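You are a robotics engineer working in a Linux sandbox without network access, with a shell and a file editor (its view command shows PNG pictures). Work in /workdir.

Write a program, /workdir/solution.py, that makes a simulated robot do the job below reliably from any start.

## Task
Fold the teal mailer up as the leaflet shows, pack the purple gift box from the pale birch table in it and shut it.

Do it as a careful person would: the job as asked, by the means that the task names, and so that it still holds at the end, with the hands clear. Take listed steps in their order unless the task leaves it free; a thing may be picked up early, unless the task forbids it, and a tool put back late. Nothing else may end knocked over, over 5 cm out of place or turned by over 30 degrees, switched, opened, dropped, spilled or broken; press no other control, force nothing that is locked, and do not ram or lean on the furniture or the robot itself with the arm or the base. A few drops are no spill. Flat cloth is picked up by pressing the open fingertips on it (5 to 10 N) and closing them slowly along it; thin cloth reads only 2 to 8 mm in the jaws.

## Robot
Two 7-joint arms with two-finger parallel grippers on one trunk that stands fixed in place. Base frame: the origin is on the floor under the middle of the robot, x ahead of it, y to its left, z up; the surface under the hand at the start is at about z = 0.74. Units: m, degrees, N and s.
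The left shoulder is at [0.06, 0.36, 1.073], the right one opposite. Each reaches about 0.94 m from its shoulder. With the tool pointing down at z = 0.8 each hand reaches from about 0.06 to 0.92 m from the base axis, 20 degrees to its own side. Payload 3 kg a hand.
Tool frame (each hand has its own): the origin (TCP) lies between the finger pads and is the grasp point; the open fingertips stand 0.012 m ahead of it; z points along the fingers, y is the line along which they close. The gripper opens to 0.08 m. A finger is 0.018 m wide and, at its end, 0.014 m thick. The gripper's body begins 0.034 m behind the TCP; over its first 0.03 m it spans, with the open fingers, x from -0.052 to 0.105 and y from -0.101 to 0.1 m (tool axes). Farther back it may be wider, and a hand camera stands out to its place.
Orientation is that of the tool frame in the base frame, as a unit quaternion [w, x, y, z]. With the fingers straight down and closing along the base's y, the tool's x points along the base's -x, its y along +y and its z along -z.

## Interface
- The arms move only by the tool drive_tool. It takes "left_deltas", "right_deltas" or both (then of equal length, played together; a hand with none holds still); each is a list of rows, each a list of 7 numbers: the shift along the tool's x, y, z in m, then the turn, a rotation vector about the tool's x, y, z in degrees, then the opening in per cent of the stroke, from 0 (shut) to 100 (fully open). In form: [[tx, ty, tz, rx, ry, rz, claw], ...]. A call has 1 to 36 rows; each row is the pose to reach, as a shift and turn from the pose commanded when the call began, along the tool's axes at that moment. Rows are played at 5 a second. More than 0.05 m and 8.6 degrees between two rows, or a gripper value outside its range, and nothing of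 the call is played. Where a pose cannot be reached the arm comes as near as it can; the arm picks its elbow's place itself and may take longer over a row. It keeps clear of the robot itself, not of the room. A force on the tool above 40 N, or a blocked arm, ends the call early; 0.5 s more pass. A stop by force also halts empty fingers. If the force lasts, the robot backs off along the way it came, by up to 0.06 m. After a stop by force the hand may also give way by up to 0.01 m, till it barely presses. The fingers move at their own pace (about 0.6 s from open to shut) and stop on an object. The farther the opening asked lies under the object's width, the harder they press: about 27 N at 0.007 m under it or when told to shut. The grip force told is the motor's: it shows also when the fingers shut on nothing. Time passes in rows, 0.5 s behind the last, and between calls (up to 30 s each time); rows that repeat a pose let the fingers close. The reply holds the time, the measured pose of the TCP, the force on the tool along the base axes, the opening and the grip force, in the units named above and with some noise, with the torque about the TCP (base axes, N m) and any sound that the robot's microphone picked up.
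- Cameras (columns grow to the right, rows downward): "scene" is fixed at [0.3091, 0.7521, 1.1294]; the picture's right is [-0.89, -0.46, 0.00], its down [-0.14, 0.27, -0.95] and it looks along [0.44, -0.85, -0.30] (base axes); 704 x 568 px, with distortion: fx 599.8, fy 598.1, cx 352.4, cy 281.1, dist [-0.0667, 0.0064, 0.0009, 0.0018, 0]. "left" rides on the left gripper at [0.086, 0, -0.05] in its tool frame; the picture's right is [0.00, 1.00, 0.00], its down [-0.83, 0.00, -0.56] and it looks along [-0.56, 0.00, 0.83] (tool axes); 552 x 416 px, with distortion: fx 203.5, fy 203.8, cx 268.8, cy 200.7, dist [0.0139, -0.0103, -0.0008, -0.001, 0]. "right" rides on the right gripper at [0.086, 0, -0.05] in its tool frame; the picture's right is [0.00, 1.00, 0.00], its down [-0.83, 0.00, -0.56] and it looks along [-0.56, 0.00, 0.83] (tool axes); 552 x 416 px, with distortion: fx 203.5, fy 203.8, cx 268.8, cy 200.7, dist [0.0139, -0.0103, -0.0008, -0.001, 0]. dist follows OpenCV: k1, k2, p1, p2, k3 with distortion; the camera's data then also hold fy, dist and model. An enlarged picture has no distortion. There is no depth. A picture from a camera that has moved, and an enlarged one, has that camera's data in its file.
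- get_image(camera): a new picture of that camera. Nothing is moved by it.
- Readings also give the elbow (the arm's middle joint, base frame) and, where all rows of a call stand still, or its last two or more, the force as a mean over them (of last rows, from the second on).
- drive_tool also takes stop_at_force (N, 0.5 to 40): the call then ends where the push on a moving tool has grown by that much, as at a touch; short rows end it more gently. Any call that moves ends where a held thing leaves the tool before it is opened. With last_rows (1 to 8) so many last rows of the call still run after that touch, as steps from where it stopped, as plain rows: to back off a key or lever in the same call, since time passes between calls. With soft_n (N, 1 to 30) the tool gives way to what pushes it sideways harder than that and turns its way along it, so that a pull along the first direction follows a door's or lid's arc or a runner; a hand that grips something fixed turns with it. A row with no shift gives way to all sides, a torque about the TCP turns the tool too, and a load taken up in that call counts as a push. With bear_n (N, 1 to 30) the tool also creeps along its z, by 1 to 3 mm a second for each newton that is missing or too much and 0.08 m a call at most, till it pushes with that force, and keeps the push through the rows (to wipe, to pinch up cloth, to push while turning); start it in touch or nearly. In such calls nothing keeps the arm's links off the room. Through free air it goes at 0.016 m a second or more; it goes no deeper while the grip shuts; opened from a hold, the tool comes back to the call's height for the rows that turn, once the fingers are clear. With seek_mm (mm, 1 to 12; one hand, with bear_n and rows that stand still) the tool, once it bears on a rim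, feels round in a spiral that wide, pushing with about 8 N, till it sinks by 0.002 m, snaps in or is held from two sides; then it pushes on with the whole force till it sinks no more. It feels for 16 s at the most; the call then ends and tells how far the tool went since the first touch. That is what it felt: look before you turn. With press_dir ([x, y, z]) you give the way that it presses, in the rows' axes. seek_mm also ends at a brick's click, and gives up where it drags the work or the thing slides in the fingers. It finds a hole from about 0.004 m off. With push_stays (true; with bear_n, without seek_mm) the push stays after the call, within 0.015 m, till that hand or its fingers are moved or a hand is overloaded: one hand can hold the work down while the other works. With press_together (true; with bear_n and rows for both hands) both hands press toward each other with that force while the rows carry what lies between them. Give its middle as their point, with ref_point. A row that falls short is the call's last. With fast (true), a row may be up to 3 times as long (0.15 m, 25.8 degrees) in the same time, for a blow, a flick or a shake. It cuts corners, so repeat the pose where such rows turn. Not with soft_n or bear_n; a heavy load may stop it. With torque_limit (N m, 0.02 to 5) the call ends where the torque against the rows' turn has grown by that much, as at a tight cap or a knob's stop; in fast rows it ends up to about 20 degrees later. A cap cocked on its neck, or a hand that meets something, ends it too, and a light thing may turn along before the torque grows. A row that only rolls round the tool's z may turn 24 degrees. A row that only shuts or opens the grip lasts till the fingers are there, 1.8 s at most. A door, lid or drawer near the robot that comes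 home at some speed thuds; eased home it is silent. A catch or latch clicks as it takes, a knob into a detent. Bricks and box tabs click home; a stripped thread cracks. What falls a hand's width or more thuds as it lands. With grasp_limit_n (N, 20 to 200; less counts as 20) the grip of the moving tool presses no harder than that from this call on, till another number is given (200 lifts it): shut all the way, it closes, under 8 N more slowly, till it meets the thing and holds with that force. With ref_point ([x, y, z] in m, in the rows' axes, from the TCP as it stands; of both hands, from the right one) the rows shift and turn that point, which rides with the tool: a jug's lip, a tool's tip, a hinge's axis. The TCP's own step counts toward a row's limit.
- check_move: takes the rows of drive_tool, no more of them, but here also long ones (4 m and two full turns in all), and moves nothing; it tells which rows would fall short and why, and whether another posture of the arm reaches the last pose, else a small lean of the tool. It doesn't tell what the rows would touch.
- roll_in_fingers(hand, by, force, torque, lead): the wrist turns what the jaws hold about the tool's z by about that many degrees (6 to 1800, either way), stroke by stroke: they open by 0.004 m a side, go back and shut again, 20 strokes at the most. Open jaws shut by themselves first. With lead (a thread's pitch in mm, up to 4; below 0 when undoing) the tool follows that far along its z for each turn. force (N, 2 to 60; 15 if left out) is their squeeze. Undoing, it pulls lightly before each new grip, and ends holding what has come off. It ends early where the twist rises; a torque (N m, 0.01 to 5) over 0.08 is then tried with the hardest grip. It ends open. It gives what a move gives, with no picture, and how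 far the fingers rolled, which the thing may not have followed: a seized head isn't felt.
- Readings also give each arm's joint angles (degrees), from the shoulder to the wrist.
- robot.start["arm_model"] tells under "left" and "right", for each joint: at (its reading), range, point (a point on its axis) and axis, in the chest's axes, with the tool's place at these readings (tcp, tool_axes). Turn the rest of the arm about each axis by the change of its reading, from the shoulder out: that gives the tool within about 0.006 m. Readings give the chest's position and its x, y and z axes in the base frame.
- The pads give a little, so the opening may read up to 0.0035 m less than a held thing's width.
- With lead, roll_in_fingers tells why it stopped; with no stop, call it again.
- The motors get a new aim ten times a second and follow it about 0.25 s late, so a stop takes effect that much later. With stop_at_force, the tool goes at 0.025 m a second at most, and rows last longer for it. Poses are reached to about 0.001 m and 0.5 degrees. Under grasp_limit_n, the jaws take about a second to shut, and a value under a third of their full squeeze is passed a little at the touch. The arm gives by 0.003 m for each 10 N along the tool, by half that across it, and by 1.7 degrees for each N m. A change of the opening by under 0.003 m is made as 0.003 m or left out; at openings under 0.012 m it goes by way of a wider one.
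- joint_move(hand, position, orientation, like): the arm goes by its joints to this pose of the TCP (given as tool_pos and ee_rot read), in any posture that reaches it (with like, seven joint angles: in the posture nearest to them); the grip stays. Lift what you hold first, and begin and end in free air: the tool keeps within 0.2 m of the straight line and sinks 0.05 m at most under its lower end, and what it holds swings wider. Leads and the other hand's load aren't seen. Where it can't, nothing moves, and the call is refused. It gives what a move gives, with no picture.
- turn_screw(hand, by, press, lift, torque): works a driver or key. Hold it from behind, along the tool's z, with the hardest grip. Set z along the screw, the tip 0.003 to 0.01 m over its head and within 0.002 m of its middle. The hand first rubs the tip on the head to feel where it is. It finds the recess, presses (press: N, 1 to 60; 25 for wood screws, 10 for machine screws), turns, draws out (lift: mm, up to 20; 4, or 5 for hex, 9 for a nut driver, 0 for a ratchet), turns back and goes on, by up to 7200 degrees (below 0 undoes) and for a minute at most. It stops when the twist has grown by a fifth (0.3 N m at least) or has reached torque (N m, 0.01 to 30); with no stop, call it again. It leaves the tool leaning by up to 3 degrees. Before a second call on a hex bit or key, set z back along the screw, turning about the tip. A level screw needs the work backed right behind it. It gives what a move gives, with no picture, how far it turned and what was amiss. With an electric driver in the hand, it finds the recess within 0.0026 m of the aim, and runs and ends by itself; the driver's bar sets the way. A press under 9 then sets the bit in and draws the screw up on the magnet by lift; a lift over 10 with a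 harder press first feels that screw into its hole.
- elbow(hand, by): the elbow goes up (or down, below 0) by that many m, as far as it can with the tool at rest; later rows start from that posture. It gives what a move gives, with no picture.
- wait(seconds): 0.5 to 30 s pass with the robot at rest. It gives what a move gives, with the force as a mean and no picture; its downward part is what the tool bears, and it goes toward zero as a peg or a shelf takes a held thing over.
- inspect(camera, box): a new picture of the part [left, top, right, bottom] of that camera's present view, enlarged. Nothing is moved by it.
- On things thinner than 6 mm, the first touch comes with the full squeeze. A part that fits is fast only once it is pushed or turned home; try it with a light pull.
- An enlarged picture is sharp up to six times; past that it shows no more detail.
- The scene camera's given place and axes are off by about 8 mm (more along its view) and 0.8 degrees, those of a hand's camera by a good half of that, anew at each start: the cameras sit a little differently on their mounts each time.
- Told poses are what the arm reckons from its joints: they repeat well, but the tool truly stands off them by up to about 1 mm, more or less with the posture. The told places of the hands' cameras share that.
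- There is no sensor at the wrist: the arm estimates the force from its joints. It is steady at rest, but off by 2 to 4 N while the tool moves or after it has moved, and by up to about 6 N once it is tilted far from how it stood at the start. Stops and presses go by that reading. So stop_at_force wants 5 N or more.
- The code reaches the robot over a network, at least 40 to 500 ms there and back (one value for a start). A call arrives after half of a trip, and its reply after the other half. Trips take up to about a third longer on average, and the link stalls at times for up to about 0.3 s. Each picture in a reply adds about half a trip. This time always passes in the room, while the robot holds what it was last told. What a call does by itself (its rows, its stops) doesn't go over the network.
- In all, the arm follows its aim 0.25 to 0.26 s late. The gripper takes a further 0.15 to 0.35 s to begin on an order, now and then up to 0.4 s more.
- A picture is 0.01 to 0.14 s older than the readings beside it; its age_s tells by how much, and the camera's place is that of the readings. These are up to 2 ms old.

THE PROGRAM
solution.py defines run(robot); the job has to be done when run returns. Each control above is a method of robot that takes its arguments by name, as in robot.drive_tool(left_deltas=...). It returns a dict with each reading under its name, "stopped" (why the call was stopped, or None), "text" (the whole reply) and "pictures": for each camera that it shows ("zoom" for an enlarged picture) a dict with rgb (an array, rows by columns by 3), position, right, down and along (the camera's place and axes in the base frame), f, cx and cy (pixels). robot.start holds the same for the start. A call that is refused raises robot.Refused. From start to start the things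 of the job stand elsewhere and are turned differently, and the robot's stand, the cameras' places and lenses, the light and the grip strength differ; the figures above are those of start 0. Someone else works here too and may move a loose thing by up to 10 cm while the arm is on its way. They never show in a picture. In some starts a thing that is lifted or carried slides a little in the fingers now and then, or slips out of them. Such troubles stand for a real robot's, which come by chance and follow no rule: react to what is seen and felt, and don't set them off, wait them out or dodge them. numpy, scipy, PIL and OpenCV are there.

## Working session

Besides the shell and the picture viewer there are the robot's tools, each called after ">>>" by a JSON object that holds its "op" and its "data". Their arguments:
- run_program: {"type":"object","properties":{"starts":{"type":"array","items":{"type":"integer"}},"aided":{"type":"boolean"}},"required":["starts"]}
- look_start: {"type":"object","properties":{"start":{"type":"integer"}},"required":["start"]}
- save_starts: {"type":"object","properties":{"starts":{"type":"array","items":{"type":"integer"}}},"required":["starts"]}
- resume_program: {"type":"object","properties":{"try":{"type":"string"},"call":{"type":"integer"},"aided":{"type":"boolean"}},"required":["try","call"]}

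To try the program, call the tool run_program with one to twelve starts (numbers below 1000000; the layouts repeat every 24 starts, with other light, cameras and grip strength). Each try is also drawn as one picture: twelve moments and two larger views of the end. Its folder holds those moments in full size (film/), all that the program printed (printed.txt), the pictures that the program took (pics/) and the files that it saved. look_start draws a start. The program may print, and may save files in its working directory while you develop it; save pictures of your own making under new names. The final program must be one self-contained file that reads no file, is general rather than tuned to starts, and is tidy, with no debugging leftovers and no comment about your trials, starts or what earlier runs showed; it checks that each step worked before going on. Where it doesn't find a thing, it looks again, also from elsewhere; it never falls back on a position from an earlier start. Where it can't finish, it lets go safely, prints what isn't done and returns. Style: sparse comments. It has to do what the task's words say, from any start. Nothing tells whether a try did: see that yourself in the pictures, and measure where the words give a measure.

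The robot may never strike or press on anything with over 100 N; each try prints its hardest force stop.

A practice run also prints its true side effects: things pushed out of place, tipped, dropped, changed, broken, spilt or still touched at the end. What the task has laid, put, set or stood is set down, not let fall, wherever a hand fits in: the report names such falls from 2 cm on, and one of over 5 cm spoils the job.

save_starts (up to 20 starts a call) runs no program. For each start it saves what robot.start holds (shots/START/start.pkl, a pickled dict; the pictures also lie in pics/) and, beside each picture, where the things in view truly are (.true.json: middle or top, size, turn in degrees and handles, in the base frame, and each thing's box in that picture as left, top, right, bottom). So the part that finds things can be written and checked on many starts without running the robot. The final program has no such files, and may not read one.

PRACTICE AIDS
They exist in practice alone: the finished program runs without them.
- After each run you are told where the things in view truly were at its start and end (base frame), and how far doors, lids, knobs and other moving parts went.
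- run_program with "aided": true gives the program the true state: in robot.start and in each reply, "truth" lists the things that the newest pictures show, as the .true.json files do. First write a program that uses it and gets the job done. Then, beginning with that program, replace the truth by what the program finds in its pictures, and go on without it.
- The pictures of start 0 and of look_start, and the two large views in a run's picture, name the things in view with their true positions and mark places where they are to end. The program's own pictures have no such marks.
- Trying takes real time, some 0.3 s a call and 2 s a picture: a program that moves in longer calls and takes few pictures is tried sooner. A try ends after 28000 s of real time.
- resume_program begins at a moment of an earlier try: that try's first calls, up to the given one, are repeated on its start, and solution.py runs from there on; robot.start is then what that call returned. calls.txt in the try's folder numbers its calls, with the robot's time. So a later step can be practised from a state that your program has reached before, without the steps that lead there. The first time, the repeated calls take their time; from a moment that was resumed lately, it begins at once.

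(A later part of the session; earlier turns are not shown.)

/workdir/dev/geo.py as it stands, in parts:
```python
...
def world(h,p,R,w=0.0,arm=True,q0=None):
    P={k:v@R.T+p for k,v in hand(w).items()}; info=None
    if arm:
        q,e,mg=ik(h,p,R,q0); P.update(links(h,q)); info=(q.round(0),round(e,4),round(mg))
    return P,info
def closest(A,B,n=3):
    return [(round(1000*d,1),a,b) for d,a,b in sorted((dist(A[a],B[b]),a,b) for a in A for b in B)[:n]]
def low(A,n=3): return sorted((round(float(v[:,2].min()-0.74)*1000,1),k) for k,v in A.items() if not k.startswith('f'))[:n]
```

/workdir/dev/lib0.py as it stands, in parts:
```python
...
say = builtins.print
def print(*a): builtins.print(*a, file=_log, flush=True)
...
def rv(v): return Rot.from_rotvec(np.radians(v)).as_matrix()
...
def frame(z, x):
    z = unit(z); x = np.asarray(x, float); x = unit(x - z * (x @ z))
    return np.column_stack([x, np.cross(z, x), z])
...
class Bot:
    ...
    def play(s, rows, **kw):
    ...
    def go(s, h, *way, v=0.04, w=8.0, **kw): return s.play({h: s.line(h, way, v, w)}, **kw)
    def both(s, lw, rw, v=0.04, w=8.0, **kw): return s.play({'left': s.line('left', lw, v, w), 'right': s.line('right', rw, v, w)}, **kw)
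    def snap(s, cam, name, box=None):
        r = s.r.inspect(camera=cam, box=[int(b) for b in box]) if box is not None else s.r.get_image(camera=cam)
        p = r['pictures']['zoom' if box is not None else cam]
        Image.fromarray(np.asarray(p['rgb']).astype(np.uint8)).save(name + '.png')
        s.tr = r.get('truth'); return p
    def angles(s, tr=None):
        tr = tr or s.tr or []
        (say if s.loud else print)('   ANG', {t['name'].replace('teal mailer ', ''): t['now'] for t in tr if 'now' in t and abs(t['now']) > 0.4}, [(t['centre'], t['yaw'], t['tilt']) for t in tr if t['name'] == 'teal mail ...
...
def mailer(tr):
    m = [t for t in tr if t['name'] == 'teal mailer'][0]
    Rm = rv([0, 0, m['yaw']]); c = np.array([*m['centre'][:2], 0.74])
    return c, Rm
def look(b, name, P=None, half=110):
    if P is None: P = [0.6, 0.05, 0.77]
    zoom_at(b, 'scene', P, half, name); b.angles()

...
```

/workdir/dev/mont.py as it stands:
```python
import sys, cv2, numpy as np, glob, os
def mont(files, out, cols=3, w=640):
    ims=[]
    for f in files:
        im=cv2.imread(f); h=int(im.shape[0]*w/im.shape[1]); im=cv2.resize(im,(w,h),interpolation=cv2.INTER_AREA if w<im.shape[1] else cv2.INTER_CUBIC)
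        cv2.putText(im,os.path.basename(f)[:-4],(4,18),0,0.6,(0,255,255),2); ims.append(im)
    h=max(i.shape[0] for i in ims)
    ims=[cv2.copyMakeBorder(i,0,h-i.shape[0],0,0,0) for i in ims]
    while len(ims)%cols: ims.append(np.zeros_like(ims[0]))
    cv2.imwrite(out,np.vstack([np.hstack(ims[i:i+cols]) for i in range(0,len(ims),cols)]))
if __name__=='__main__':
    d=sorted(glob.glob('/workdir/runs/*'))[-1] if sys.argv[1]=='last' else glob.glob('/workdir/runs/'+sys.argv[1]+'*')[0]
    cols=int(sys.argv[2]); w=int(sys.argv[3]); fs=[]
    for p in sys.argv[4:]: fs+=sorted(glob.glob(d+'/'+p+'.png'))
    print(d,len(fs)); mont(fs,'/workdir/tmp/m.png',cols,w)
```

>>> {"op": "run_program", "data": {"starts": [0], "aided": true}}

```text
start 0: the program ran to its end; ended at 24 s after 24 calls; force stops 0; side effects: none; picture: runs/008_start0/film.png
truly, at the start (base frame, m): teal mailer middle [0.604, 0.042, 0.741], turned -89.0 degrees; gift box middle [0.67, -0.192, 0.75], turned -89.0 degrees; teal mailer inside top [0.608, 0.042, 0.742], turned -89.0 degrees; gift box middle [0.69, -0.28, 0.75], turned 3.0 degrees; teal mailer left inner wall middle [0.602, 0.198, 0.741], turned to 0.0 degrees (shut 90.0, open 0.0); teal mailer left wall top middle [0.602, 0.174, 0.741], turned to 0.0 degrees (shut 90.0, open 0.0); teal mailer right inner wall middle [0.605, -0.114, 0.741], turned to 0.0 degrees (shut 90.0, open 0.0); teal mailer left outer wall middle [0.603, 0.15, 0.741], turned to -0.0 degrees (shut 90.0, open 0.0); teal mailer right wall top middle [0.605, -0.091, 0.741], turned to 0.0 degrees (shut 90.0, open 0.0); teal mailer left back ear middle [0.674, 0.147, 0.741], turned to 0.0 degrees (shut 90.0, open 0.0); teal mailer left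 front ear middle [0.531, 0.146, 0.741], turned to -0.0 degrees (shut 90.0, open 0.0); teal mailer right outer wall middle [0.605, -0.066, 0.741], turned to -0.0 degrees (shut 90.0, open 0.0); gift box middle [0.69, 0.4, 0.75], turned 5.0 degrees; teal mailer right front ear middle [0.533, -0.064, 0.741], turned to -0.0 degrees (shut 90.0, open 0.0); teal mailer right back ear middle [0.676, -0.063, 0.741], turned to 0.0 degrees (shut 90.0, open 0.0); teal mailer left lid wing middle [0.75, 0.136, 0.741], turned to 0.0 degrees (shut 90.0, open 0.0)
truly, at the end (base frame, m): teal mailer middle [0.614, 0.041, 0.741], turned -89.0 degrees; gift box middle [0.67, -0.192, 0.75], turned -89.0 degrees; teal mailer inside top [0.618, 0.041, 0.742], turned -89.0 degrees; teal mailer front wall middle [0.542, 0.04, 0.741], turned to 0.3 degrees (shut 90.0, open 0.0); teal mailer left front ear middle [0.542, 0.145, 0.741], turned to 0.0 degrees (shut 90.0, open 0.0); teal mailer left outer wall middle [0.613, 0.149, 0.741], turned to 0.0 degrees (shut 90.0, open 0.0); teal mailer left wall top middle [0.613, 0.173, 0.741], turned to -0.0 degrees (shut 90.0, open 0.0); teal mailer left inner wall middle [0.613, 0.197, 0.741], turned to -0.0 degrees (shut 90.0, open 0.0); teal mailer right front ear middle [0.544, -0.065, 0.741], turned to 0.0 degrees (shut 90.0, open 0.0); teal mailer back wall middle [0.688, 0.042, 0.741], turned to -0.0 degrees (shut 90.0, open 0.0); teal mailer left back ear middle [0.685, 0.147, 0.741], turned to 0.0 degrees (shut 90.0, open 0.0); teal mailer right outer wall middle [0.615, -0.067, 0.741], turned to 0.0 degrees (shut 90.0, open 0.0); teal mailer right wall top middle [0.616, -0.091, 0.741], turned to -0.0 degrees (shut 90.0, open 0.0);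 teal mailer right back ear middle [0.687, -0.063, 0.741], turned to 0.0 degrees (shut 90.0, open 0.0); teal mailer right inner wall middle [0.616, -0.115, 0.741], turned to -0.0 degrees (shut 90.0, open 0.0); teal mailer lid middle [0.759, 0.042, 0.741], turned to 0.0 degrees (shut 90.0, open 0.0)
truly, parts that move: teal mailer left inner wall turns from 90 (shut) to 0 (open) degrees: 0 at the start, 0 to 0 on the way, -0 at the end; teal mailer left wall top turns from 90 (shut) to 0 (open) degrees: 0 at the start, 0 to 0 on the way, -0 at the end; teal mailer right inner wall turns from 90 (shut) to 0 (open) degrees: 0 at the start, 0 to 0 on the way, -0 at the end; teal mailer left outer wall turns from 90 (shut) to 0 (open) degrees: -0 at the start, -0 to -0 on the way, 0 at the end; teal mailer right wall top turns from 90 (shut) to 0 (open) degrees: 0 at the start, 0 to 0 on the way, -0 at the end; teal mailer left back ear turns from 90 (shut) to 0 (open) degrees: 0 at the start, 0 to 0 on the way, 0 at the end; teal mailer left front ear turns from 90 (shut) to 0 (open) degrees: -0 at the start, -0 to -0 on the way, 0 at the end; teal mailer right outer wall turns from 90 (shut) to 0 (open) degrees: -0 at the start, -0 to -0 on the way, 0 at the end
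```

```bash
cd /workdir; d=$(ls -d runs/* | tail -1); cut -c1-190 $d/log.txt; python3 dev/mont.py last 5 320 'c?' 'd??' 
```

```text
#1 t=4.6  l p=[0.5277 0.0807 0.7716] err=[-0.3  0.   0.3] ang=[-0.2  0.   0.1] F=[ 0.2  1.  -1.5] M=[-0.1, -0.16, 0.23] w=0.0559 g=0.0
#2 t=6.1  l p=[0.5282 0.0807 0.7565] err=[0.2 0.  0.2] ang=[-0.2  0.   0.1] F=[-0.4  0.6 -1.1] M=[-0.04, -0.05, 0.19] w=0.0559 g=0.0
#3 t=7.3  l p=[0.5282 0.0804 0.7538] err=[ 0.2 -0.3  3.5] ang=[-0.1 -0.  -0. ] F=[-0.9  2.4  6.2] M=[0.01, 0.1, 0.09] w=0.0559 g=0.1
   ANG {} [([0.604, 0.042, 0.741], -89.0, 0)] seen 16
#4 t=9.2  l p=[0.5291 0.0803 0.7535] err=[-0.9 -0.4  3.2] ang=[-0.1 -0.   0.1] F=[-1.8  1.7  6.4] M=[-0.05, -0.03, 0.11] w=0.0518 g=0.1
#5 t=10.1  l p=[0.5313 0.0799 0.7536] err=[-0.5 -0.8  3.2] ang=[-0.1 -0.  -0. ] F=[-3.4  2.   6.7] M=[-0.03, -0.15, 0.11] w=0.0488 g=0.0
#6 t=11.1  l p=[0.5326 0.0799 0.7537] err=[-0.9 -0.9  3.3] ang=[-0.1 -0.2 -0. ] F=[-2.5  0.8  6. ] M=[-0.12, -0.1, 0.08] w=0.0451 g=1.0
   ANG {} [([0.606, 0.041, 0.741], -89.0, 0)] seen 16
#7 t=12.6  l p=[0.5345 0.0798 0.7552] err=[ 0.2 -1.   3. ] ang=[ 0.  -0.5 -0. ] F=[-0.3 -0.2  4.4] M=[-0.19, -0.19, -0.08] w=0.0448 g=0.0
   ANG {'front wall': 0.7} [([0.607, 0.041, 0.741], -89.0, 0)] seen 16
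#8 t=14.0  l p=[0.5355 0.08   0.7574] err=[ 0.2 -0.8  2.7] ang=[-0.4 -0.4 -0.1] F=[ 0.5 -0.5  5.4] M=[-0.1, -0.43, 0.16] w=0.0448 g=0.0
   ANG {'front wall': 0.7} [([0.607, 0.041, 0.741], -89.0, 0)] seen 16
#9 t=15.3  l p=[0.5372 0.08   0.761 ] err=[ 0.1 -0.8  2.8] ang=[-0.1 -0.5 -0.3] F=[ 0.7 -0.1  3.5] M=[-0.05, -0.16, 0.01] w=0.0448 g=0.1
   ANG {'front wall': 0.7} [([0.607, 0.041, 0.741], -89.0, 0)] seen 16
#10 t=16.9  l p=[0.5414 0.0802 0.7648] err=[-0.1 -0.7  2.7] ang=[-0.3 -0.3 -0.2] F=[-2.  -0.1  4.3] M=[-0.07, -0.32, -0.12] w=0.0411 g=0.0
   ANG {'front wall': 0.7} [([0.607, 0.041, 0.741], -89.0, 0)] seen 16
#11 t=18.9  l p=[0.5464 0.0806 0.7657] err=[-0.4 -0.4  2.7] ang=[-0.3 -0.3 -0.2] F=[-3.5  2.   7.1] M=[-0.04, -0.47, 0.13] w=0.0344 g=0.0
   ANG {'front wall': 0.7} [([0.607, 0.041, 0.741], -89.0, 0)] seen 16
#12 t=20.3  l p=[0.5512 0.0804 0.7613] err=[-0.6 -0.7  3. ] ang=[ 0.1  0.2 -0.2] F=[-3.8 -0.1  6.7] M=[-0.01, -0.43, 0.15] w=0.0192 g=0.0
   ANG {'front wall': 0.7} [([0.609, 0.041, 0.741], -89.0, 0)] seen 16
#13 t=22.1  l p=[0.5532 0.0807 0.7569] err=[-0.5 -0.4  2.9] ang=[-0.2 -0.1  0.1] F=[-2.2 -0.3  4.5] M=[-0.1, -0.32, 0.13] w=0.0096 g=0.0
   ANG {'front wall': 0.7} [([0.61, 0.04, 0.741], -89.0, 0)] seen 16
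#14 t=23.9  l p=[0.5276 0.0804 0.7547] err=[-0.7 -0.3 -0.3] ang=[-0.1 -0.1  0.1] F=[0.9 0.5 1. ] M=[-0.07, -0.06, 0.05] w=0.0562 g=0.0
   ANG {} [([0.614, 0.041, 0.741], -89.0, 0)] seen 16
/workdir/runs/008_start0 10
```

View /workdir/tmp/m.png

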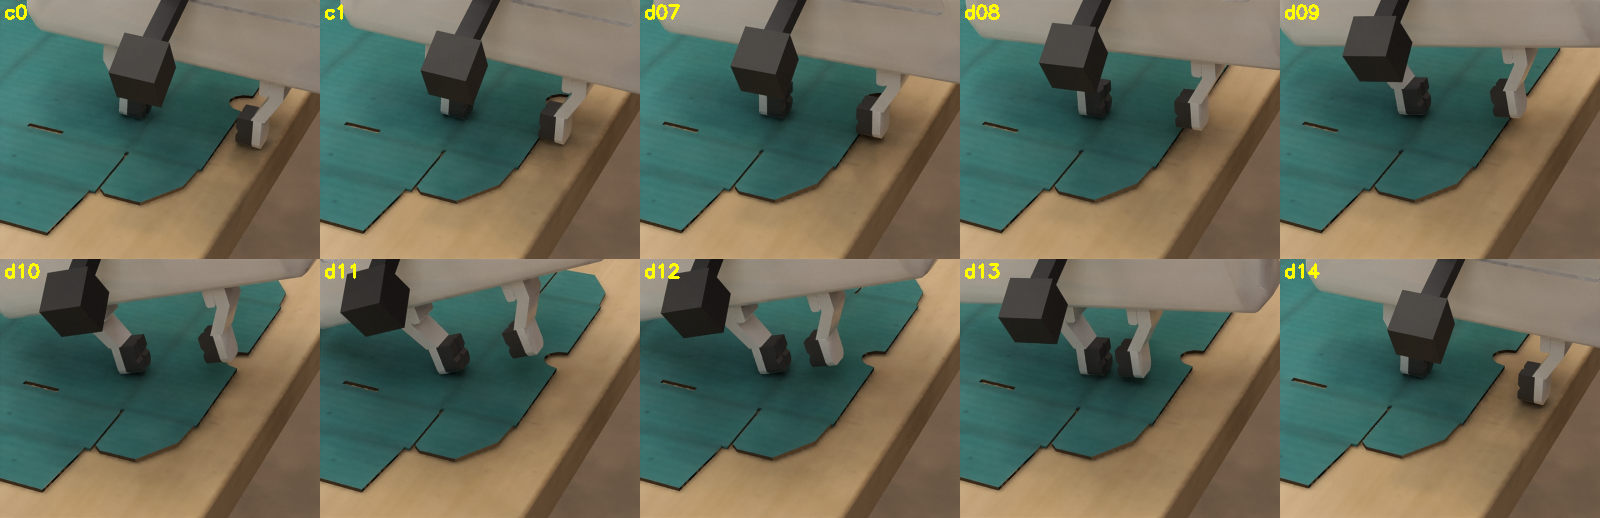

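```bash
cd /workdir; cat > dev/e4.py <<'EOF'
def main(robot):
    b = Bot(robot); h = 'left'
    c, M = mailer(robot.start['truth'])
    o = c + M @ [-0.04, -0.051, 0]; u = M @ [0, -1, 0]; Z = np.array([0, 0, 1.0]); ax = np.cross(u, Z)
    R0 = frame(-Z, M @ [-1, 0, 0]); T = 0.0015
    def pose(roll, w, d, z):
        """inner finger's pad at u=-d, lowest corner at height z"""
        Q = rv(ax * roll); d += 0.0135
        if roll < 0: z += 0.0135 * np.sin(np.radians(-roll))
        return o - u * d + Z * z + Q @ (u * (0.0135 + w / 2) + Z * 0.012), Q @ R0, w / 0.0008
    b.go(h, (o + [0, 0.1, 0.15], R0), pose(-1.2, 0.08, 0.031, 0.02))
    b.go(h, pose(-1.2, 0.08, 0.031, 0.005))
    b.go(h, pose(-1.2, 0.08, 0.031, -0.001), v=0.002)
    b.play({h: [pose(-1.2, w, d, -0.001) for w, d in ((0.076, 0.031), (0.072, 0.030))]})
    look(b, 'c0', o, 70)
    rows = [pose(roll, 0.069 - 0.0032 * i, 0.028 - 0.0024 * i, -0.001) for i, roll in enumerate((-1.2, -1.2, 0, 2, 4, 7, 10, 13, 15, 17))]
    b.play({h: rows})
    look(b, 'c1', o, 70)
    for roll, w, d in ((15, 0.03, 0.004), (10, 0.015, 0.003), (0, 0.0, 0.001)):
        b.go(h, pose(roll, w, d, -0.001), w=3)
        look(b, f'd{b.n:02}', o, 70)
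    p, R, g = pose(0, 0.0, 0.001, 0.001)
    b.go(h, (p, R, 40), (p, R, 40), (p, R, 40), (p + Z * 0.06, R, 40), v=0.02)
    look(b, f'd{b.n:02}', o, 70)
    robot.wait(seconds=10); look(b, f'd{b.n:02}w', o, 70)
EOF
cat dev/lib0.py dev/e4.py > solution.py
```

```text
(no output)
```

>>> {"op": "run_program", "data": {"starts": [0], "aided": true}}

```text
start 0: the program ran to its end; ended at 29 s after 17 calls; force stops 0; side effects: none; picture: runs/009_start0/film.png
truly, at the start (base frame, m): teal mailer middle [0.604, 0.042, 0.741], turned -89.0 degrees; gift box middle [0.67, -0.192, 0.75], turned -89.0 degrees; teal mailer inside top [0.608, 0.042, 0.742], turned -89.0 degrees; gift box middle [0.69, -0.28, 0.75], turned 3.0 degrees; teal mailer left inner wall middle [0.602, 0.198, 0.741], turned to 0.0 degrees (shut 90.0, open 0.0); teal mailer left wall top middle [0.602, 0.174, 0.741], turned to 0.0 degrees (shut 90.0, open 0.0); teal mailer right inner wall middle [0.605, -0.114, 0.741], turned to 0.0 degrees (shut 90.0, open 0.0); teal mailer left outer wall middle [0.603, 0.15, 0.741], turned to -0.0 degrees (shut 90.0, open 0.0); teal mailer right wall top middle [0.605, -0.091, 0.741], turned to 0.0 degrees (shut 90.0, open 0.0); teal mailer left back ear middle [0.674, 0.147, 0.741], turned to 0.0 degrees (shut 90.0, open 0.0); teal mailer left front ear middle [0.531, 0.146, 0.741], turned to -0.0 degrees (shut 90.0, open 0.0); teal mailer right outer wall middle [0.605, -0.066, 0.741], turned to -0.0 degrees (shut 90.0, open 0.0); gift box middle [0.69, 0.4, 0.75], turned 5.0 degrees; teal mailer right front ear middle [0.533, -0.064, 0.741], turned to -0.0 degrees (shut 90.0, open 0.0); teal mailer right back ear middle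 [0.676, -0.063, 0.741], turned to 0.0 degrees (shut 90.0, open 0.0); teal mailer left lid wing middle [0.75, 0.136, 0.741], turned to 0.0 degrees (shut 90.0, open 0.0)
truly, at the end (base frame, m): teal mailer middle [0.593, 0.04, 0.741], turned -89.0 degrees; gift box middle [0.67, -0.192, 0.75], turned -89.0 degrees; teal mailer inside top [0.597, 0.04, 0.742], turned -89.0 degrees; teal mailer front wall middle [0.52, 0.039, 0.741], turned to 0.0 degrees (shut 90.0, open 0.0); teal mailer left front ear middle [0.519, 0.144, 0.741], turned to 0.0 degrees (shut 90.0, open 0.0); teal mailer left outer wall middle [0.591, 0.148, 0.741], turned to 0.0 degrees (shut 90.0, open 0.0); teal mailer left wall top middle [0.59, 0.173, 0.741], turned to -0.0 degrees (shut 90.0, open 0.0); teal mailer back wall middle [0.666, 0.042, 0.741], turned to 0.0 degrees (shut 90.0, open 0.0); teal mailer left inner wall middle [0.59, 0.196, 0.741], turned to 0.0 degrees (shut 90.0, open 0.0); teal mailer left back ear middle [0.662, 0.147, 0.741], turned to 0.0 degrees (shut 90.0, open 0.0); teal mailer right front ear middle [0.524, -0.066, 0.741], turned to 0.0 degrees (shut 90.0, open 0.0); teal mailer right outer wall middle [0.595, -0.068, 0.741], turned to 0.0 degrees (shut 90.0, open 0.0); teal mailer right wall top middle [0.596, -0.092, 0.741], turned to 0.0 degrees (shut 90.0, open 0.0); teal mailer right back ear middle [0.667, -0.063, 0.741], turned to 0.0 degrees (shut 90.0, open 0.0); teal mailer lid middle [0.738, 0.043, 0.741], turned to -0.0 degrees (shut 90.0, open 0.0); teal mailer left lid wing middle [0.738, 0.137, 0.741], turned to 0.0 degrees (shut 90.0, open 0.0)
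truly, parts that move: teal mailer left inner wall turns from 90 (shut) to 0 (open) degrees: 0 at the start, 0 to 0 on the way, 0 at the end; teal mailer left wall top turns from 90 (shut) to 0 (open) degrees: 0 at the start, 0 to 0 on the way, -0 at the end; teal mailer right inner wall turns from 90 (shut) to 0 (open) degrees: 0 at the start, 0 to 0 on the way, -0 at the end; teal mailer left outer wall turns from 90 (shut) to 0 (open) degrees: -0 at the start, -0 to -0 on the way, 0 at the end; teal mailer right wall top turns from 90 (shut) to 0 (open) degrees: 0 at the start, 0 to 0 on the way, 0 at the end; teal mailer left back ear turns from 90 (shut) to 0 (open) degrees: 0 at the start, 0 to 0 on the way, 0 at the end; teal mailer left front ear turns from 90 (shut) to 0 (open) degrees: -0 at the start, -0 to -0 on the way, 0 at the end; teal mailer right outer wall turns from 90 (shut) to 0 (open) degrees: -0 at the start, -0 to -0 on the way, 0 at the end
```

```bash
cd /workdir; d=$(ls -d runs/* | tail -1); cut -c1-190 $d/log.txt | tail -n +3; python3 dev/mont.py last 4 320 'c?' 'd??' 
```

```text
#3 t=5.8  l p=[0.5436 0.0802 0.7536] err=[ 0.5 -0.7  3.4] ang=[-0.2  0.1 -0.2] F=[-1.6  0.3  5.7] M=[-0.16, 0.03, 0.06] w=0.0799 g=0.1
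#4 t=7.2  l p=[0.546  0.0802 0.7536] err=[-0.1 -0.8  3.4] ang=[-0.3 -0.  -0.2] F=[-3.5 -0.5  6.1] M=[0.05, -0.12, 0.15] w=0.0722 g=1.4
   ANG {} [([0.606, 0.041, 0.741], -89.0, 0)] seen 16
#5 t=10.4  l p=[0.5448 0.0806 0.763 ] err=[ 1.2 -0.4  2.7] ang=[-0.1 -0.7 -0.2] F=[ 1.1 -0.1  5. ] M=[0.17, -0.52, 0.03] w=0.0403 g=0.2
   ANG {'front wall': 1.1} [([0.6, 0.041, 0.741], -89.0, 0)] seen 16
#6 t=12.1  l p=[0.5459 0.0806 0.7611] err=[ 0.5 -0.4  3.1] ang=[-0.  -0.2 -0.1] F=[ 1.2 -0.6  4.8] M=[0.07, -0.47, 0.0] w=0.0303 g=0.0
   ANG {'front wall': 1.1} [([0.598, 0.041, 0.741], -89.0, 0)] seen 16
#7 t=13.9  l p=[0.5496 0.0806 0.7575] err=[-0.6 -0.5  3. ] ang=[-0.2 -0.1 -0. ] F=[-2.3  0.3  4.6] M=[-0.04, -0.15, 0.13] w=0.0148 g=0.0
   ANG {'front wall': 1.1} [([0.597, 0.04, 0.741], -89.0, 0)] seen 16
#8 t=15.7  l p=[0.5524 0.0804 0.7544] err=[-0.9 -0.7  3.4] ang=[ 0.  -0.2 -0. ] F=[-3.8 -0.3  9.1] M=[-0.03, -0.05, 0.16] w=0.0 g=21.2
   ANG {} [([0.599, 0.04, 0.741], -89.0, 0)] seen 16
#9 t=17.9  l p=[0.5528 0.0813 0.8133] err=[-0.5  0.2  0.3] ang=[ 0.  -0.2 -0. ] F=[ 0.5 -0.3 -1.2] M=[0.03, -0.04, 0.08] w=0.0318 g=0.1
   ANG {} [([0.593, 0.04, 0.741], -89.0, 0)] seen 16
   ANG {} [([0.593, 0.04, 0.741], -89.0, 0)] seen 16
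/workdir/runs/009_start0 6
```

View /workdir/tmp/m.png

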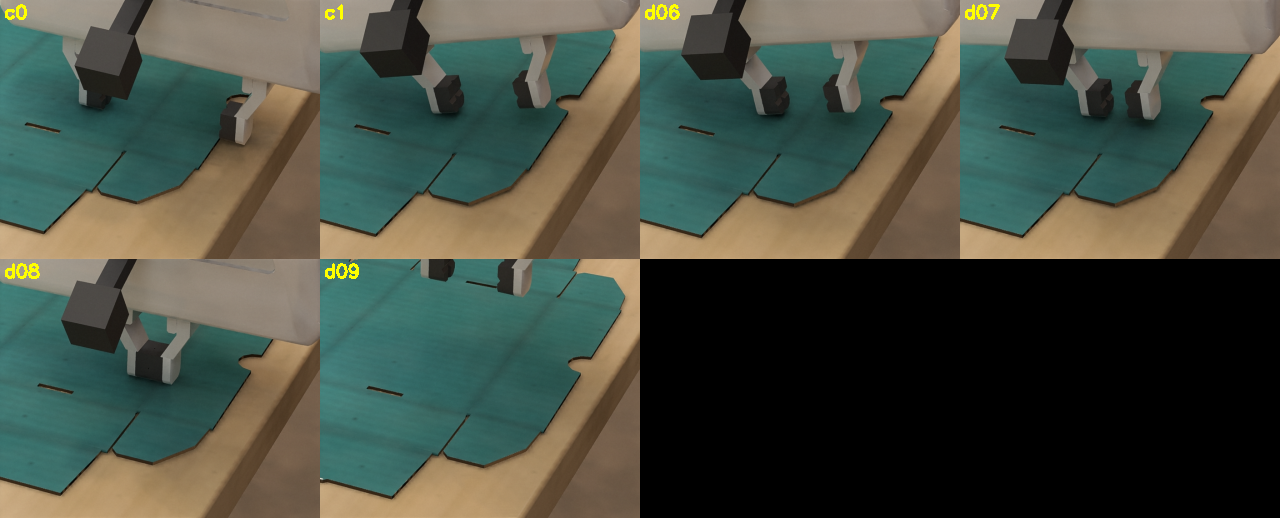

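```bash
cd /workdir; cat > dev/e5.py <<'EOF'
def main(robot):
    b = Bot(robot); h = 'left'; Z = np.array([0, 0, 1.0])
    c, M = mailer(robot.start['truth'])
    R0 = frame(-Z, M @ [-1, 0, 0])
    b.go(h, (c + [0, 0.1, 0.15], R0), (c + Z * 0.03,))
    b.go(h, (c + Z * 0.018,)); b.go(h, (c + Z * 0.0105,), v=0.002)
    b.go(h, (c + Z * 0.0105 + [-0.065, 0, 0],), v=0.01)
    b.go(h, (c + Z * 0.06 + [-0.065, 0, 0],))
    look(b, 'c0', c - [0.1, 0, 0], 90); c, M = mailer(b.tr)
    o = c + M @ [-0.04, -0.051, 0.00075]; u = M @ [0, -1, 0]; ax = np.cross(u, Z)
    def pose(A, w, r=0.04, off=0):
        Q = rv(ax * (A - 90))
        return o + Q @ (Z * r + u * off), Q @ R0, w / 0.0008
    b.go(h, pose(45, 0.08, 0.1), pose(45, 0.08, 0.07, 0.02), pose(45, 0.08, 0.03, 0.02), v=0.02)
    look(b, 'c1', o, 90)
    b.play({h: [pose(45, w, 0.03, w / 4) for w in np.linspace(0.08, 0, 11)]}, grasp_limit_n=20)
    look(b, 'c2', o, 90)
    for A in (45, 70, 90, 105, 120):
        b.go(h, pose(A, 0, 0.038), w=4)
        print('HELD', A); look(b, f'd{A:03}', o, 90)
        b.go(h, pose(A, 0.06, 0.038), pose(A, 0.06, 0.038), pose(A, 0.06, 0.038), pose(A-20, 0.06, 0.038), w=4)
        look(b, f'f{A:03}', o, 90)
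        robot.wait(seconds=10); b.snap('scene', 'x'); b.angles()
        b.go(h, pose(A, 0.06, 0.038), w=4)
        b.play({h: [pose(A, w, 0.038) for w in np.linspace(0.06, 0, 8)]})
EOF
cat dev/lib0.py dev/e5.py > solution.py
```

```text
(no output)
```

>>> {"op": "run_program", "data": {"starts": [0], "aided": true}}

```text
start 0: the program ran to its end; ended at 59 s after 27 calls; force stops 0; side effects: none; picture: runs/010_start0/film.png
truly, at the start (base frame, m): teal mailer middle [0.604, 0.042, 0.741], turned -89.0 degrees; gift box middle [0.67, -0.192, 0.75], turned -89.0 degrees; teal mailer inside top [0.608, 0.042, 0.742], turned -89.0 degrees; gift box middle [0.69, -0.28, 0.75], turned 3.0 degrees; teal mailer left inner wall middle [0.602, 0.198, 0.741], turned to 0.0 degrees (shut 90.0, open 0.0); teal mailer left wall top middle [0.602, 0.174, 0.741], turned to 0.0 degrees (shut 90.0, open 0.0); teal mailer right inner wall middle [0.605, -0.114, 0.741], turned to 0.0 degrees (shut 90.0, open 0.0); teal mailer left outer wall middle [0.603, 0.15, 0.741], turned to -0.0 degrees (shut 90.0, open 0.0); teal mailer right wall top middle [0.605, -0.091, 0.741], turned to 0.0 degrees (shut 90.0, open 0.0); teal mailer left back ear middle [0.674, 0.147, 0.741], turned to 0.0 degrees (shut 90.0, open 0.0); teal mailer left front ear middle [0.531, 0.146, 0.741], turned to -0.0 degrees (shut 90.0, open 0.0); teal mailer right outer wall middle [0.605, -0.066, 0.741], turned to -0.0 degrees (shut 90.0, open 0.0); gift box middle [0.69, 0.4, 0.75], turned 5.0 degrees; teal mailer right front ear middle [0.533, -0.064, 0.741], turned to -0.0 degrees (shut 90.0, open 0.0); teal mailer right back ear middle [0.676, -0.063, 0.741], turned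 to 0.0 degrees (shut 90.0, open 0.0); teal mailer left lid wing middle [0.75, 0.136, 0.741], turned to 0.0 degrees (shut 90.0, open 0.0)
truly, at the end (base frame, m): teal mailer middle [0.585, 0.04, 0.741], turned -90.0 degrees; gift box middle [0.67, -0.192, 0.75], turned -89.0 degrees; teal mailer inside top [0.589, 0.04, 0.742], turned -90.0 degrees; teal mailer front wall middle [0.513, 0.04, 0.741], turned to -0.0 degrees (shut 90.0, open 0.0); teal mailer left front ear middle [0.515, 0.146, 0.741], turned to 0.1 degrees (shut 90.0, open 0.0); teal mailer left outer wall middle [0.586, 0.148, 0.741], turned to 0.0 degrees (shut 90.0, open 0.0); teal mailer left wall top middle [0.586, 0.172, 0.741], turned to -0.0 degrees (shut 90.0, open 0.0); teal mailer left inner wall middle [0.587, 0.196, 0.741], turned to -0.0 degrees (shut 90.0, open 0.0); teal mailer right front ear middle [0.513, -0.065, 0.741], turned to -0.0 degrees (shut 90.0, open 0.0); teal mailer back wall middle [0.659, 0.039, 0.741], turned to 0.2 degrees (shut 90.0, open 0.0); teal mailer left back ear middle [0.658, 0.145, 0.741], turned to 0.0 degrees (shut 90.0, open 0.0); teal mailer right outer wall middle [0.585, -0.068, 0.741], turned to -0.0 degrees (shut 90.0, open 0.0); teal mailer right wall top middle [0.585, -0.092, 0.741], turned to 0.0 degrees (shut 90.0, open 0.0); teal mailer right back ear middle [0.656, -0.066, 0.741], turned to 0.0 degrees (shut 90.0, open 0.0); teal mailer right inner wall middle [0.584, -0.116, 0.741], turned to 0.0 degrees (shut 90.0, open 0.0); teal mailer lid middle [0.73, 0.039, 0.741], turned to 0.1 degrees (shut 90.0, open 0.0)
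truly, parts that move: teal mailer left inner wall turns from 90 (shut) to 0 (open) degrees: 0 at the start, 0 to 0 on the way, -0 at the end; teal mailer left wall top turns from 90 (shut) to 0 (open) degrees: 0 at the start, 0 to 0 on the way, -0 at the end; teal mailer right inner wall turns from 90 (shut) to 0 (open) degrees: 0 at the start, 0 to 0 on the way, 0 at the end; teal mailer left outer wall turns from 90 (shut) to 0 (open) degrees: -0 at the start, -0 to -0 on the way, 0 at the end; teal mailer right wall top turns from 90 (shut) to 0 (open) degrees: 0 at the start, 0 to 0 on the way, 0 at the end; teal mailer left back ear turns from 90 (shut) to 0 (open) degrees: 0 at the start, 0 to 0 on the way, 0 at the end; teal mailer left front ear turns from 90 (shut) to 0 (open) degrees: -0 at the start, -0 to 0.1 on the way, 0.1 at the end; teal mailer right outer wall turns from 90 (shut) to 0 (open) degrees: -0 at the start, -0 to -0 on the way, -0 at the end
ABORT left hand out of reach, approached as far as the arm can: row 4 (row 4: joint 5, 6 at its end (1 is at the shoulder); short by 0.003 m and 4.0 degrees)
```

```bash
cd /workdir; d=$(ls -d runs/* | tail -1); cut -c1-190 $d/log.txt | sed 's/err=.*ang/ang/' | tail -n +3; python3 dev/mont.py last 5 320 'c?' 'd???' 'f1??' 
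```

```text
#3 t=6.0  l p=[0.6039 0.0417 0.7547] ang=[-0.2 -0.  -0.1] F=[-2.9  1.8  7.4] M=[-0.07, 0.02, 0.05] w=0.0799 g=0.1
#4 t=7.9  l p=[0.5404 0.0415 0.7544] ang=[-0.2 -0.  -0.2] F=[3.6 1.7 6.8] M=[-0.08, 0.0, 0.03] w=0.0795 g=0.2
#5 t=8.9  l p=[0.5387 0.0427 0.7998] ang=[-0.2 -0.  -0.1] F=[-1.1  0.1 -1. ] M=[0.02, -0.28, 0.06] w=0.0799 g=0.0
   ANG {} [([0.559, 0.041, 0.741], -89.0, 0)] seen 16
#6 t=12.2  l p=[0.472  0.0791 0.7476] ang=[0.2 0.1 0.2] F=[ 0.6 -0.1  0.2] M=[-0.19, 0.03, -0.01] w=0.0799 g=0.0
   ANG {} [([0.559, 0.041, 0.741], -89.0, 0)] seen 16
#7 t=15.4  l p=[0.4859 0.0793 0.763 ] ang=[ 0.   0.1 -0.2] F=[ 0.8  0.7 -0.7] M=[-0.11, -0.02, -0.07] w=0.0048 g=0.0
   ANG {} [([0.585, 0.04, 0.741], -90.0, 0)] seen 16
#8 t=16.6  l p=[0.4801 0.0797 0.7674] ang=[ 0.1 -0.  -0.2] F=[ 2.2  0.2 -1.7] M=[-0.05, -0.04, -0.02] w=0.0 g=12.3
HELD 45
   ANG {} [([0.585, 0.04, 0.741], -90.0, 0)] seen 16
#9 t=19.7  l p=[0.4724 0.0794 0.7568] ang=[-0.2 -0.   0.2] F=[1.4 0.7 0.5] M=[0.01, 0.16, 0.04] w=0.0603 g=0.0
   ANG {} [([0.585, 0.04, 0.741], -90.0, 0)] seen 16
   ANG {} [([0.585, 0.04, 0.741], -90.0, 0)] seen 16
#10 t=32.7  l p=[0.48   0.0795 0.7677] ang=[-0.1  0.1  0.1] F=[-0.8 -0.8  0.6] M=[0.04, -0.06, 0.16] w=0.0603 g=0.1
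#11 t=35.5  l p=[0.48   0.0792 0.7679] ang=[-0.  -0.2  0.1] F=[ 1.1  0.4 -0.1] M=[-0.12, -0.05, 0.08] w=0.0 g=21.2
#12 t=37.5  l p=[0.4946 0.0794 0.7771] ang=[ 0.   0.3 -0.1] F=[ 0.1 -0.7 -0.9] M=[0.13, -0.14, 0.16] w=0.0 g=21.1
HELD 70
   ANG {} [([0.585, 0.04, 0.741], -90.0, 0)] seen 16
#13 t=40.7  l p=[0.4822 0.0798 0.7704] ang=[-0.1 -0.2 -0.2] F=[ 0.1  0.6 -0.1] M=[0.12, -0.17, 0.08] w=0.0599 g=0.0
   ANG {} [([0.585, 0.04, 0.741], -90.0, 0)] seen 16
   ANG {} [([0.585, 0.04, 0.741], -90.0, 0)] seen 16
#14 t=53.6  l p=[0.4947 0.08   0.777 ] ang=[-0.2  0.1 -0.1] F=[-0.7  0.3  0.1] M=[-0.05, -0.06, 0.24] w=0.0599 g=0.1
#15 t=57.4  l p=[0.4947 0.0796 0.777 ] ang=[-0.2  0.  -0.2] F=[-1.5  0.1 -0.1] M=[0.13, -0.1, 0.27] w=0.0 g=0.0
#16 t=58.9  l p=[0.5016 0.0805 0.7777] ang=[-0.  -8.2 -0.1] F=[ 0.4 -0.4 -0.5] M=[0.05, -0.05, 0.11] w=0.0 g=0.1
   > left hand out of reach, approached as far as the arm can: row 4 (row 4: joint 5, 6 at its end (1 is at the shoulder); short by 0.003 m and 4.0 degrees)
/workdir/runs/010_start0 5
```

View /workdir/tmp/m.png

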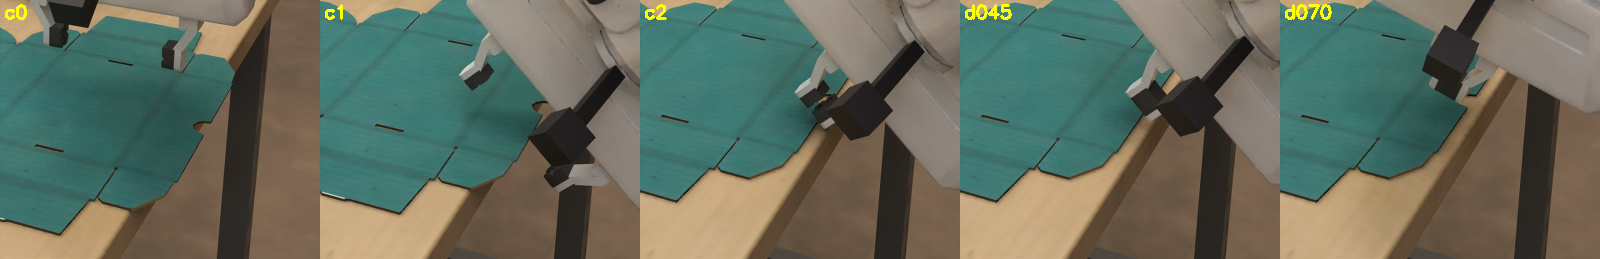

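```bash
cd /workdir; python3 - <<'EOF'
import sys; sys.path.insert(0,'/workdir/dev')
from geo import *
c=np.array([0.604,0.042,0.74]); M=rv([0,0,-89]); W=lambda *a:c+M@np.array(a)
for lean in (10,20):
    Rl=M@frame([np.tan(np.radians(lean)),0,-1],[-1,0,0]); Rr=M@frame([0,0,-1],[0,-1,0])
    L,i=world('left',W(-0.07,0.04,0.015),Rl,0.0)
    for y,z in((-0.105,0.012),(-0.06,0.04),(-0.03,0.03)):
        Rt,j=world('right',W(0.065,y,z),Rr); print(lean,y,closest(L,Rt,2),low(L,2),i,j)
EOF
cat > dev/e6.py <<'EOF'
def ang(b, name):
    b.snap('scene', 'x'); d = {t['name'].replace('teal mailer ', ''): t['now'] for t in b.tr if 'now' in t}
    if name not in d:
        b.snap('right', 'x'); d = {t['name'].replace('teal mailer ', ''): t['now'] for t in b.tr if 'now' in t}
    return d.get(name)
def main(robot):
    b = Bot(robot)
    c, M = mailer(robot.start['truth'])
    W = lambda x, y, z: c + M @ np.array([x, y, z])
    Rl = M @ frame([np.tan(np.radians(12)), 0, -1], [-1, 0, 0]); Rr = M @ frame([0, 0, -1], [0, -1, 0]); X = 0.065
    b.both([(W(-0.07, 0.035, 0.1), Rl, 0)], [(W(X, -0.11, 0.1), Rr, 0)])
    b.both([(W(-0.07, 0.035, 0.019),)], [(W(X, -0.11, 0.016),)])
    b.both([(W(-0.07, 0.035, 0.009),)], [(W(X, -0.11, 0.012),)], v=0.002)
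    b.go('right', (W(X, -0.105, 0.012),), v=0.002)
    for y in (-0.104, -0.103, -0.102, -0.101): b.go('right', (W(X, y, 0.012),))
    for i in range(1, 8):
        b.go('right', (W(X, -0.101 + 0.0008 * i, 0.012 + 0.003 * i),), v=0.0016)
        a = ang(b, 'front wall'); print('A', a, mailer(b.tr)[0])
    look(b, 'c1', W(0,-0.05,0.01), 80)
    if a < 5: return
    c, M = mailer(b.tr); L = 0.044
    for A in (45, 60, 90, 110, 130, 150):
        a = np.radians(A)
        z = 0.02 if A <= 90 else 0.036 * np.sin(a)
        y = -0.051 - (L * np.cos(a) if A <= 90 else z / np.tan(a)) - 0.009 - 0.001
        if A > 45: b.go('right', (W(X, -0.11, 0.012 + 0.002),),(W(X, -0.10, 0.012 + 0.004),), v=0.008)
        b.go('right', (W(X, min(y,-0.066), 0.012 + 0.02),), (W(X, y, 0.012 + z),), v=0.006)
        h = ang(b, 'front wall')
        b.go('right', (W(X, min(y,-0.066), 0.012 + 0.03),),(W(X, -0.11, 0.012 + 0.02),), v=0.01)
        f = ang(b, 'front wall'); robot.wait(seconds=10); g = ang(b, 'front wall')
        say(A, 'held', h, 'free', f, 'later', g, mailer(b.tr)[0])
EOF
cat dev/lib0.py dev/e6.py > solution.py
```

```text
10 -0.105 [(np.float64(26.5), 'body', 'body'), (np.float64(34.8), 'pilot', 'body')] [(42.1, 'cam'), (45.7, 'body')] (array([  3.,  45.,  19., 109.,  -8.,  26., -65.]), np.float64(0.0), 54) (array([ 30.,  35.,   7., 124., -10.,  22.,  43.]), np.float64(0.0), 50)
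10 -0.06 [(np.float64(11.8), 'pilot', 'body'), (np.float64(14.2), 'pilot', 'cable')] [(42.1, 'cam'), (45.7, 'body')] (array([  3.,  45.,  19., 109.,  -8.,  26., -65.]), np.float64(0.0), 54) (array([ 26.,  35.,   8., 117., -10.,  29.,  40.]), np.float64(0.0), 57)
10 -0.03 [(np.float64(12.5), 'pilot', 'cable'), (np.float64(15.5), 'pilot', 'body')] [(42.1, 'cam'), (45.7, 'body')] (array([  3.,  45.,  19., 109.,  -8.,  26., -65.]), np.float64(0.0), 54) (array([ 26.,  39.,   7., 111.,  -9.,  31.,  38.]), np.float64(0.0), 60)
20 -0.105 [(np.float64(36.5), 'body', 'body'), (np.float64(43.2), 'pilot', 'body')] [(23.6, 'cam'), (39.0, 'stalk')] (array([ -5.,  46.,  26., 111.,   3.,  21., -79.]), np.float64(0.0), 53) (array([ 30.,  35.,   7., 124., -10.,  22.,  43.]), np.float64(0.0), 50)
20 -0.06 [(np.float64(31.4), 'pilot', 'body'), (np.float64(32.7), 'body', 'body')] [(23.6, 'cam'), (39.0, 'stalk')] (array([ -5.,  46.,  26., 111.,   3.,  21., -79.]), np.float64(0.0), 53) (array([ 26.,  35.,   8., 117., -10.,  29.,  40.]), np.float64(0.0), 57)
20 -0.03 [(np.float64(26.5), 'blk', 'body'), (np.float64(31.0), 'body', 'body')] [(23.6, 'cam'), (39.0, 'stalk')] (array([ -5.,  46.,  26., 111.,   3.,  21., -79.]), np.float64(0.0), 53) (array([ 26.,  39.,   7., 111.,  -9.,  31.,  38.]), np.float64(0.0), 60)
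```

>>> {"op": "run_program", "data": {"starts": [0], "aided": true}}

```text
start 0: the program ran to its end; ended at 20 s after 23 calls; force stops 0; side effects: po box is still touched; picture: runs/011_start0/film.png
truly, at the start (base frame, m): teal mailer middle [0.604, 0.042, 0.741], turned -89.0 degrees; gift box middle [0.67, -0.192, 0.75], turned -89.0 degrees; teal mailer inside top [0.608, 0.042, 0.742], turned -89.0 degrees; gift box middle [0.69, -0.28, 0.75], turned 3.0 degrees; teal mailer left inner wall middle [0.602, 0.198, 0.741], turned to 0.0 degrees (shut 90.0, open 0.0); teal mailer left wall top middle [0.602, 0.174, 0.741], turned to 0.0 degrees (shut 90.0, open 0.0); teal mailer right inner wall middle [0.605, -0.114, 0.741], turned to 0.0 degrees (shut 90.0, open 0.0); teal mailer left outer wall middle [0.603, 0.15, 0.741], turned to -0.0 degrees (shut 90.0, open 0.0); teal mailer right wall top middle [0.605, -0.091, 0.741], turned to 0.0 degrees (shut 90.0, open 0.0); teal mailer left back ear middle [0.674, 0.147, 0.741], turned to 0.0 degrees (shut 90.0, open 0.0); teal mailer left front ear middle [0.531, 0.146, 0.741], turned to -0.0 degrees (shut 90.0, open 0.0); teal mailer right outer wall middle [0.605, -0.066, 0.741], turned to -0.0 degrees (shut 90.0, open 0.0); gift box middle [0.69, 0.4, 0.75], turned 5.0 degrees; teal mailer right front ear middle [0.533, -0.064, 0.741], turned to -0.0 degrees (shut 90.0, open 0.0); teal mailer right back ear middle [0.676, -0.063, 0.741], turned to 0.0 degrees (shut 90.0, open 0.0); teal mailer left lid wing middle [0.75, 0.136, 0.741], turned to 0.0 degrees (shut 90.0, open 0.0)
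truly, at the end (base frame, m): teal mailer middle [0.606, 0.041, 0.741], turned -88.0 degrees; gift box middle [0.67, -0.192, 0.75], turned -89.0 degrees; teal mailer inside top [0.61, 0.041, 0.742], turned -88.0 degrees; teal mailer left back ear middle [0.675, 0.148, 0.741], turned to 0.0 degrees (shut 90.0, open 0.0); teal mailer left outer wall middle [0.603, 0.149, 0.741], turned to 0.0 degrees (shut 90.0, open 0.0); teal mailer right front ear middle [0.538, -0.066, 0.741], turned to 0.0 degrees (shut 90.0, open 0.0); teal mailer left wall top middle [0.603, 0.173, 0.741], turned to -0.0 degrees (shut 90.0, open 0.0); teal mailer front wall middle [0.534, 0.039, 0.741], turned to 0.2 degrees (shut 90.0, open 0.0); teal mailer back wall middle [0.68, 0.043, 0.741], turned to 0.0 degrees (shut 90.0, open 0.0); teal mailer left inner wall middle [0.602, 0.197, 0.741], turned to -0.0 degrees (shut 90.0, open 0.0); teal mailer left front ear middle [0.532, 0.144, 0.741], turned to 0.0 degrees (shut 90.0, open 0.0); teal mailer right outer wall middle [0.61, -0.067, 0.741], turned to 0.0 degrees (shut 90.0, open 0.0); teal mailer left lid wing middle [0.751, 0.138, 0.741], turned to 0.0 degrees (shut 90.0, open 0.0); teal mailer right wall top middle [0.61, -0.091, 0.741], turned to -0.0 degrees (shut 90.0, open 0.0); teal mailer lid middle [0.751, 0.045, 0.741], turned to -0.0 degrees (shut 90.0, open 0.0); teal mailer right inner wall middle [0.611, -0.115, 0.741], turned to -0.0 degrees (shut 90.0, open 0.0)
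truly, parts that move: teal mailer left inner wall turns from 90 (shut) to 0 (open) degrees: 0 at the start, 0 to 0 on the way, -0 at the end; teal mailer left wall top turns from 90 (shut) to 0 (open) degrees: 0 at the start, 0 to 0 on the way, -0 at the end; teal mailer right inner wall turns from 90 (shut) to 0 (open) degrees: 0 at the start, 0 to 0 on the way, -0 at the end; teal mailer left outer wall turns from 90 (shut) to 0 (open) degrees: -0 at the start, -0 to -0 on the way, 0 at the end; teal mailer right wall top turns from 90 (shut) to 0 (open) degrees: 0 at the start, 0 to 0 on the way, -0 at the end; teal mailer left back ear turns from 90 (shut) to 0 (open) degrees: 0 at the start, 0 to 0 on the way, 0 at the end; teal mailer left front ear turns from 90 (shut) to 0 (open) degrees: -0 at the start, -0 to -0 on the way, 0 at the end; teal mailer right outer wall turns from 90 (shut) to 0 (open) degrees: -0 at the start, -0 to -0 on the way, 0 at the end
```

```bash
cd /workdir; d=$(ls -d runs/* | tail -1); cut -c1-290 $d/log.txt | sed 's/ang=[^]]*]//g; s/M=[^]]*]//g; s/w=.*//' | sed -n 3,26p
```

```text
#3 t=5.7  l p=[0.6383 0.112  0.7559] err=[ 0.5 -0.6  6.9]  F=[-6.9  2.2 14.3]  
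#4 t=6.9  r p=[ 0.4998 -0.0249  0.7522] err=[-0.4 -0.1  0.2]  F=[-1.2 -0.5  0.5]  
#5 t=7.7  r p=[ 0.5007 -0.0243  0.7523] err=[-0.5  0.5  0.3]  F=[-0.5  0.2 -0.4]  
#6 t=8.5  r p=[ 0.5016 -0.0247  0.7524] err=[-0.6  0.1  0.4]  F=[-2.4  1.4 -0.9]  
#7 t=9.2  r p=[ 0.5027 -0.0252  0.7523] err=[-0.4 -0.4  0.3]  F=[-2.2  0.5 -0.5]  
#8 t=10.0  r p=[ 0.5029 -0.0251  0.7521] err=[-1.2 -0.3  0.1]  F=[-3.2 -0.4 -0.1]  
#9 t=11.0  r p=[ 0.5051 -0.0247  0.7554] err=[0.2 0.  0.4]  F=[-1.   0.  -0.9]  
A 0.2 [0.606 0.041 0.74 ]
#10 t=12.3  r p=[ 0.5059 -0.0245  0.7577] err=[ 0.2  0.2 -0.3]  F=[ 0.4  0.4 -1.5]  
A 0.2 [0.606 0.041 0.74 ]
#11 t=13.7  r p=[ 0.5065 -0.0244  0.7606] err=[-0.   0.3 -0.4]  F=[ 0.3  0.  -1.4]  
A 0.2 [0.606 0.041 0.74 ]
#12 t=15.0  r p=[ 0.5077 -0.0246  0.7638] err=[ 0.4  0.1 -0.2]  F=[-0.6  0.7 -0.8]  
A 0.2 [0.606 0.041 0.74 ]
#13 t=16.3  r p=[ 0.508  -0.0242  0.7669] err=[-0.1  0.5 -0.1]  F=[ 0.  -0.5 -0.6]  
A 0.2 [0.606 0.041 0.74 ]
#14 t=17.7  r p=[ 0.5089 -0.0242  0.77  ] err=[-0.   0.5  0. ]  F=[-0.2 -0.6 -1. ]  
A 0.2 [0.606 0.041 0.74 ]
#15 t=19.0  r p=[ 0.5097 -0.0248  0.7726] err=[-0.  -0.1 -0.4]  F=[-0.3  0.3  0.8]  
A 0.2 [0.606 0.041 0.74 ]
   ANG {} [([0.606, 0.041, 0.741], -88.0, 0)] seen 16
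```

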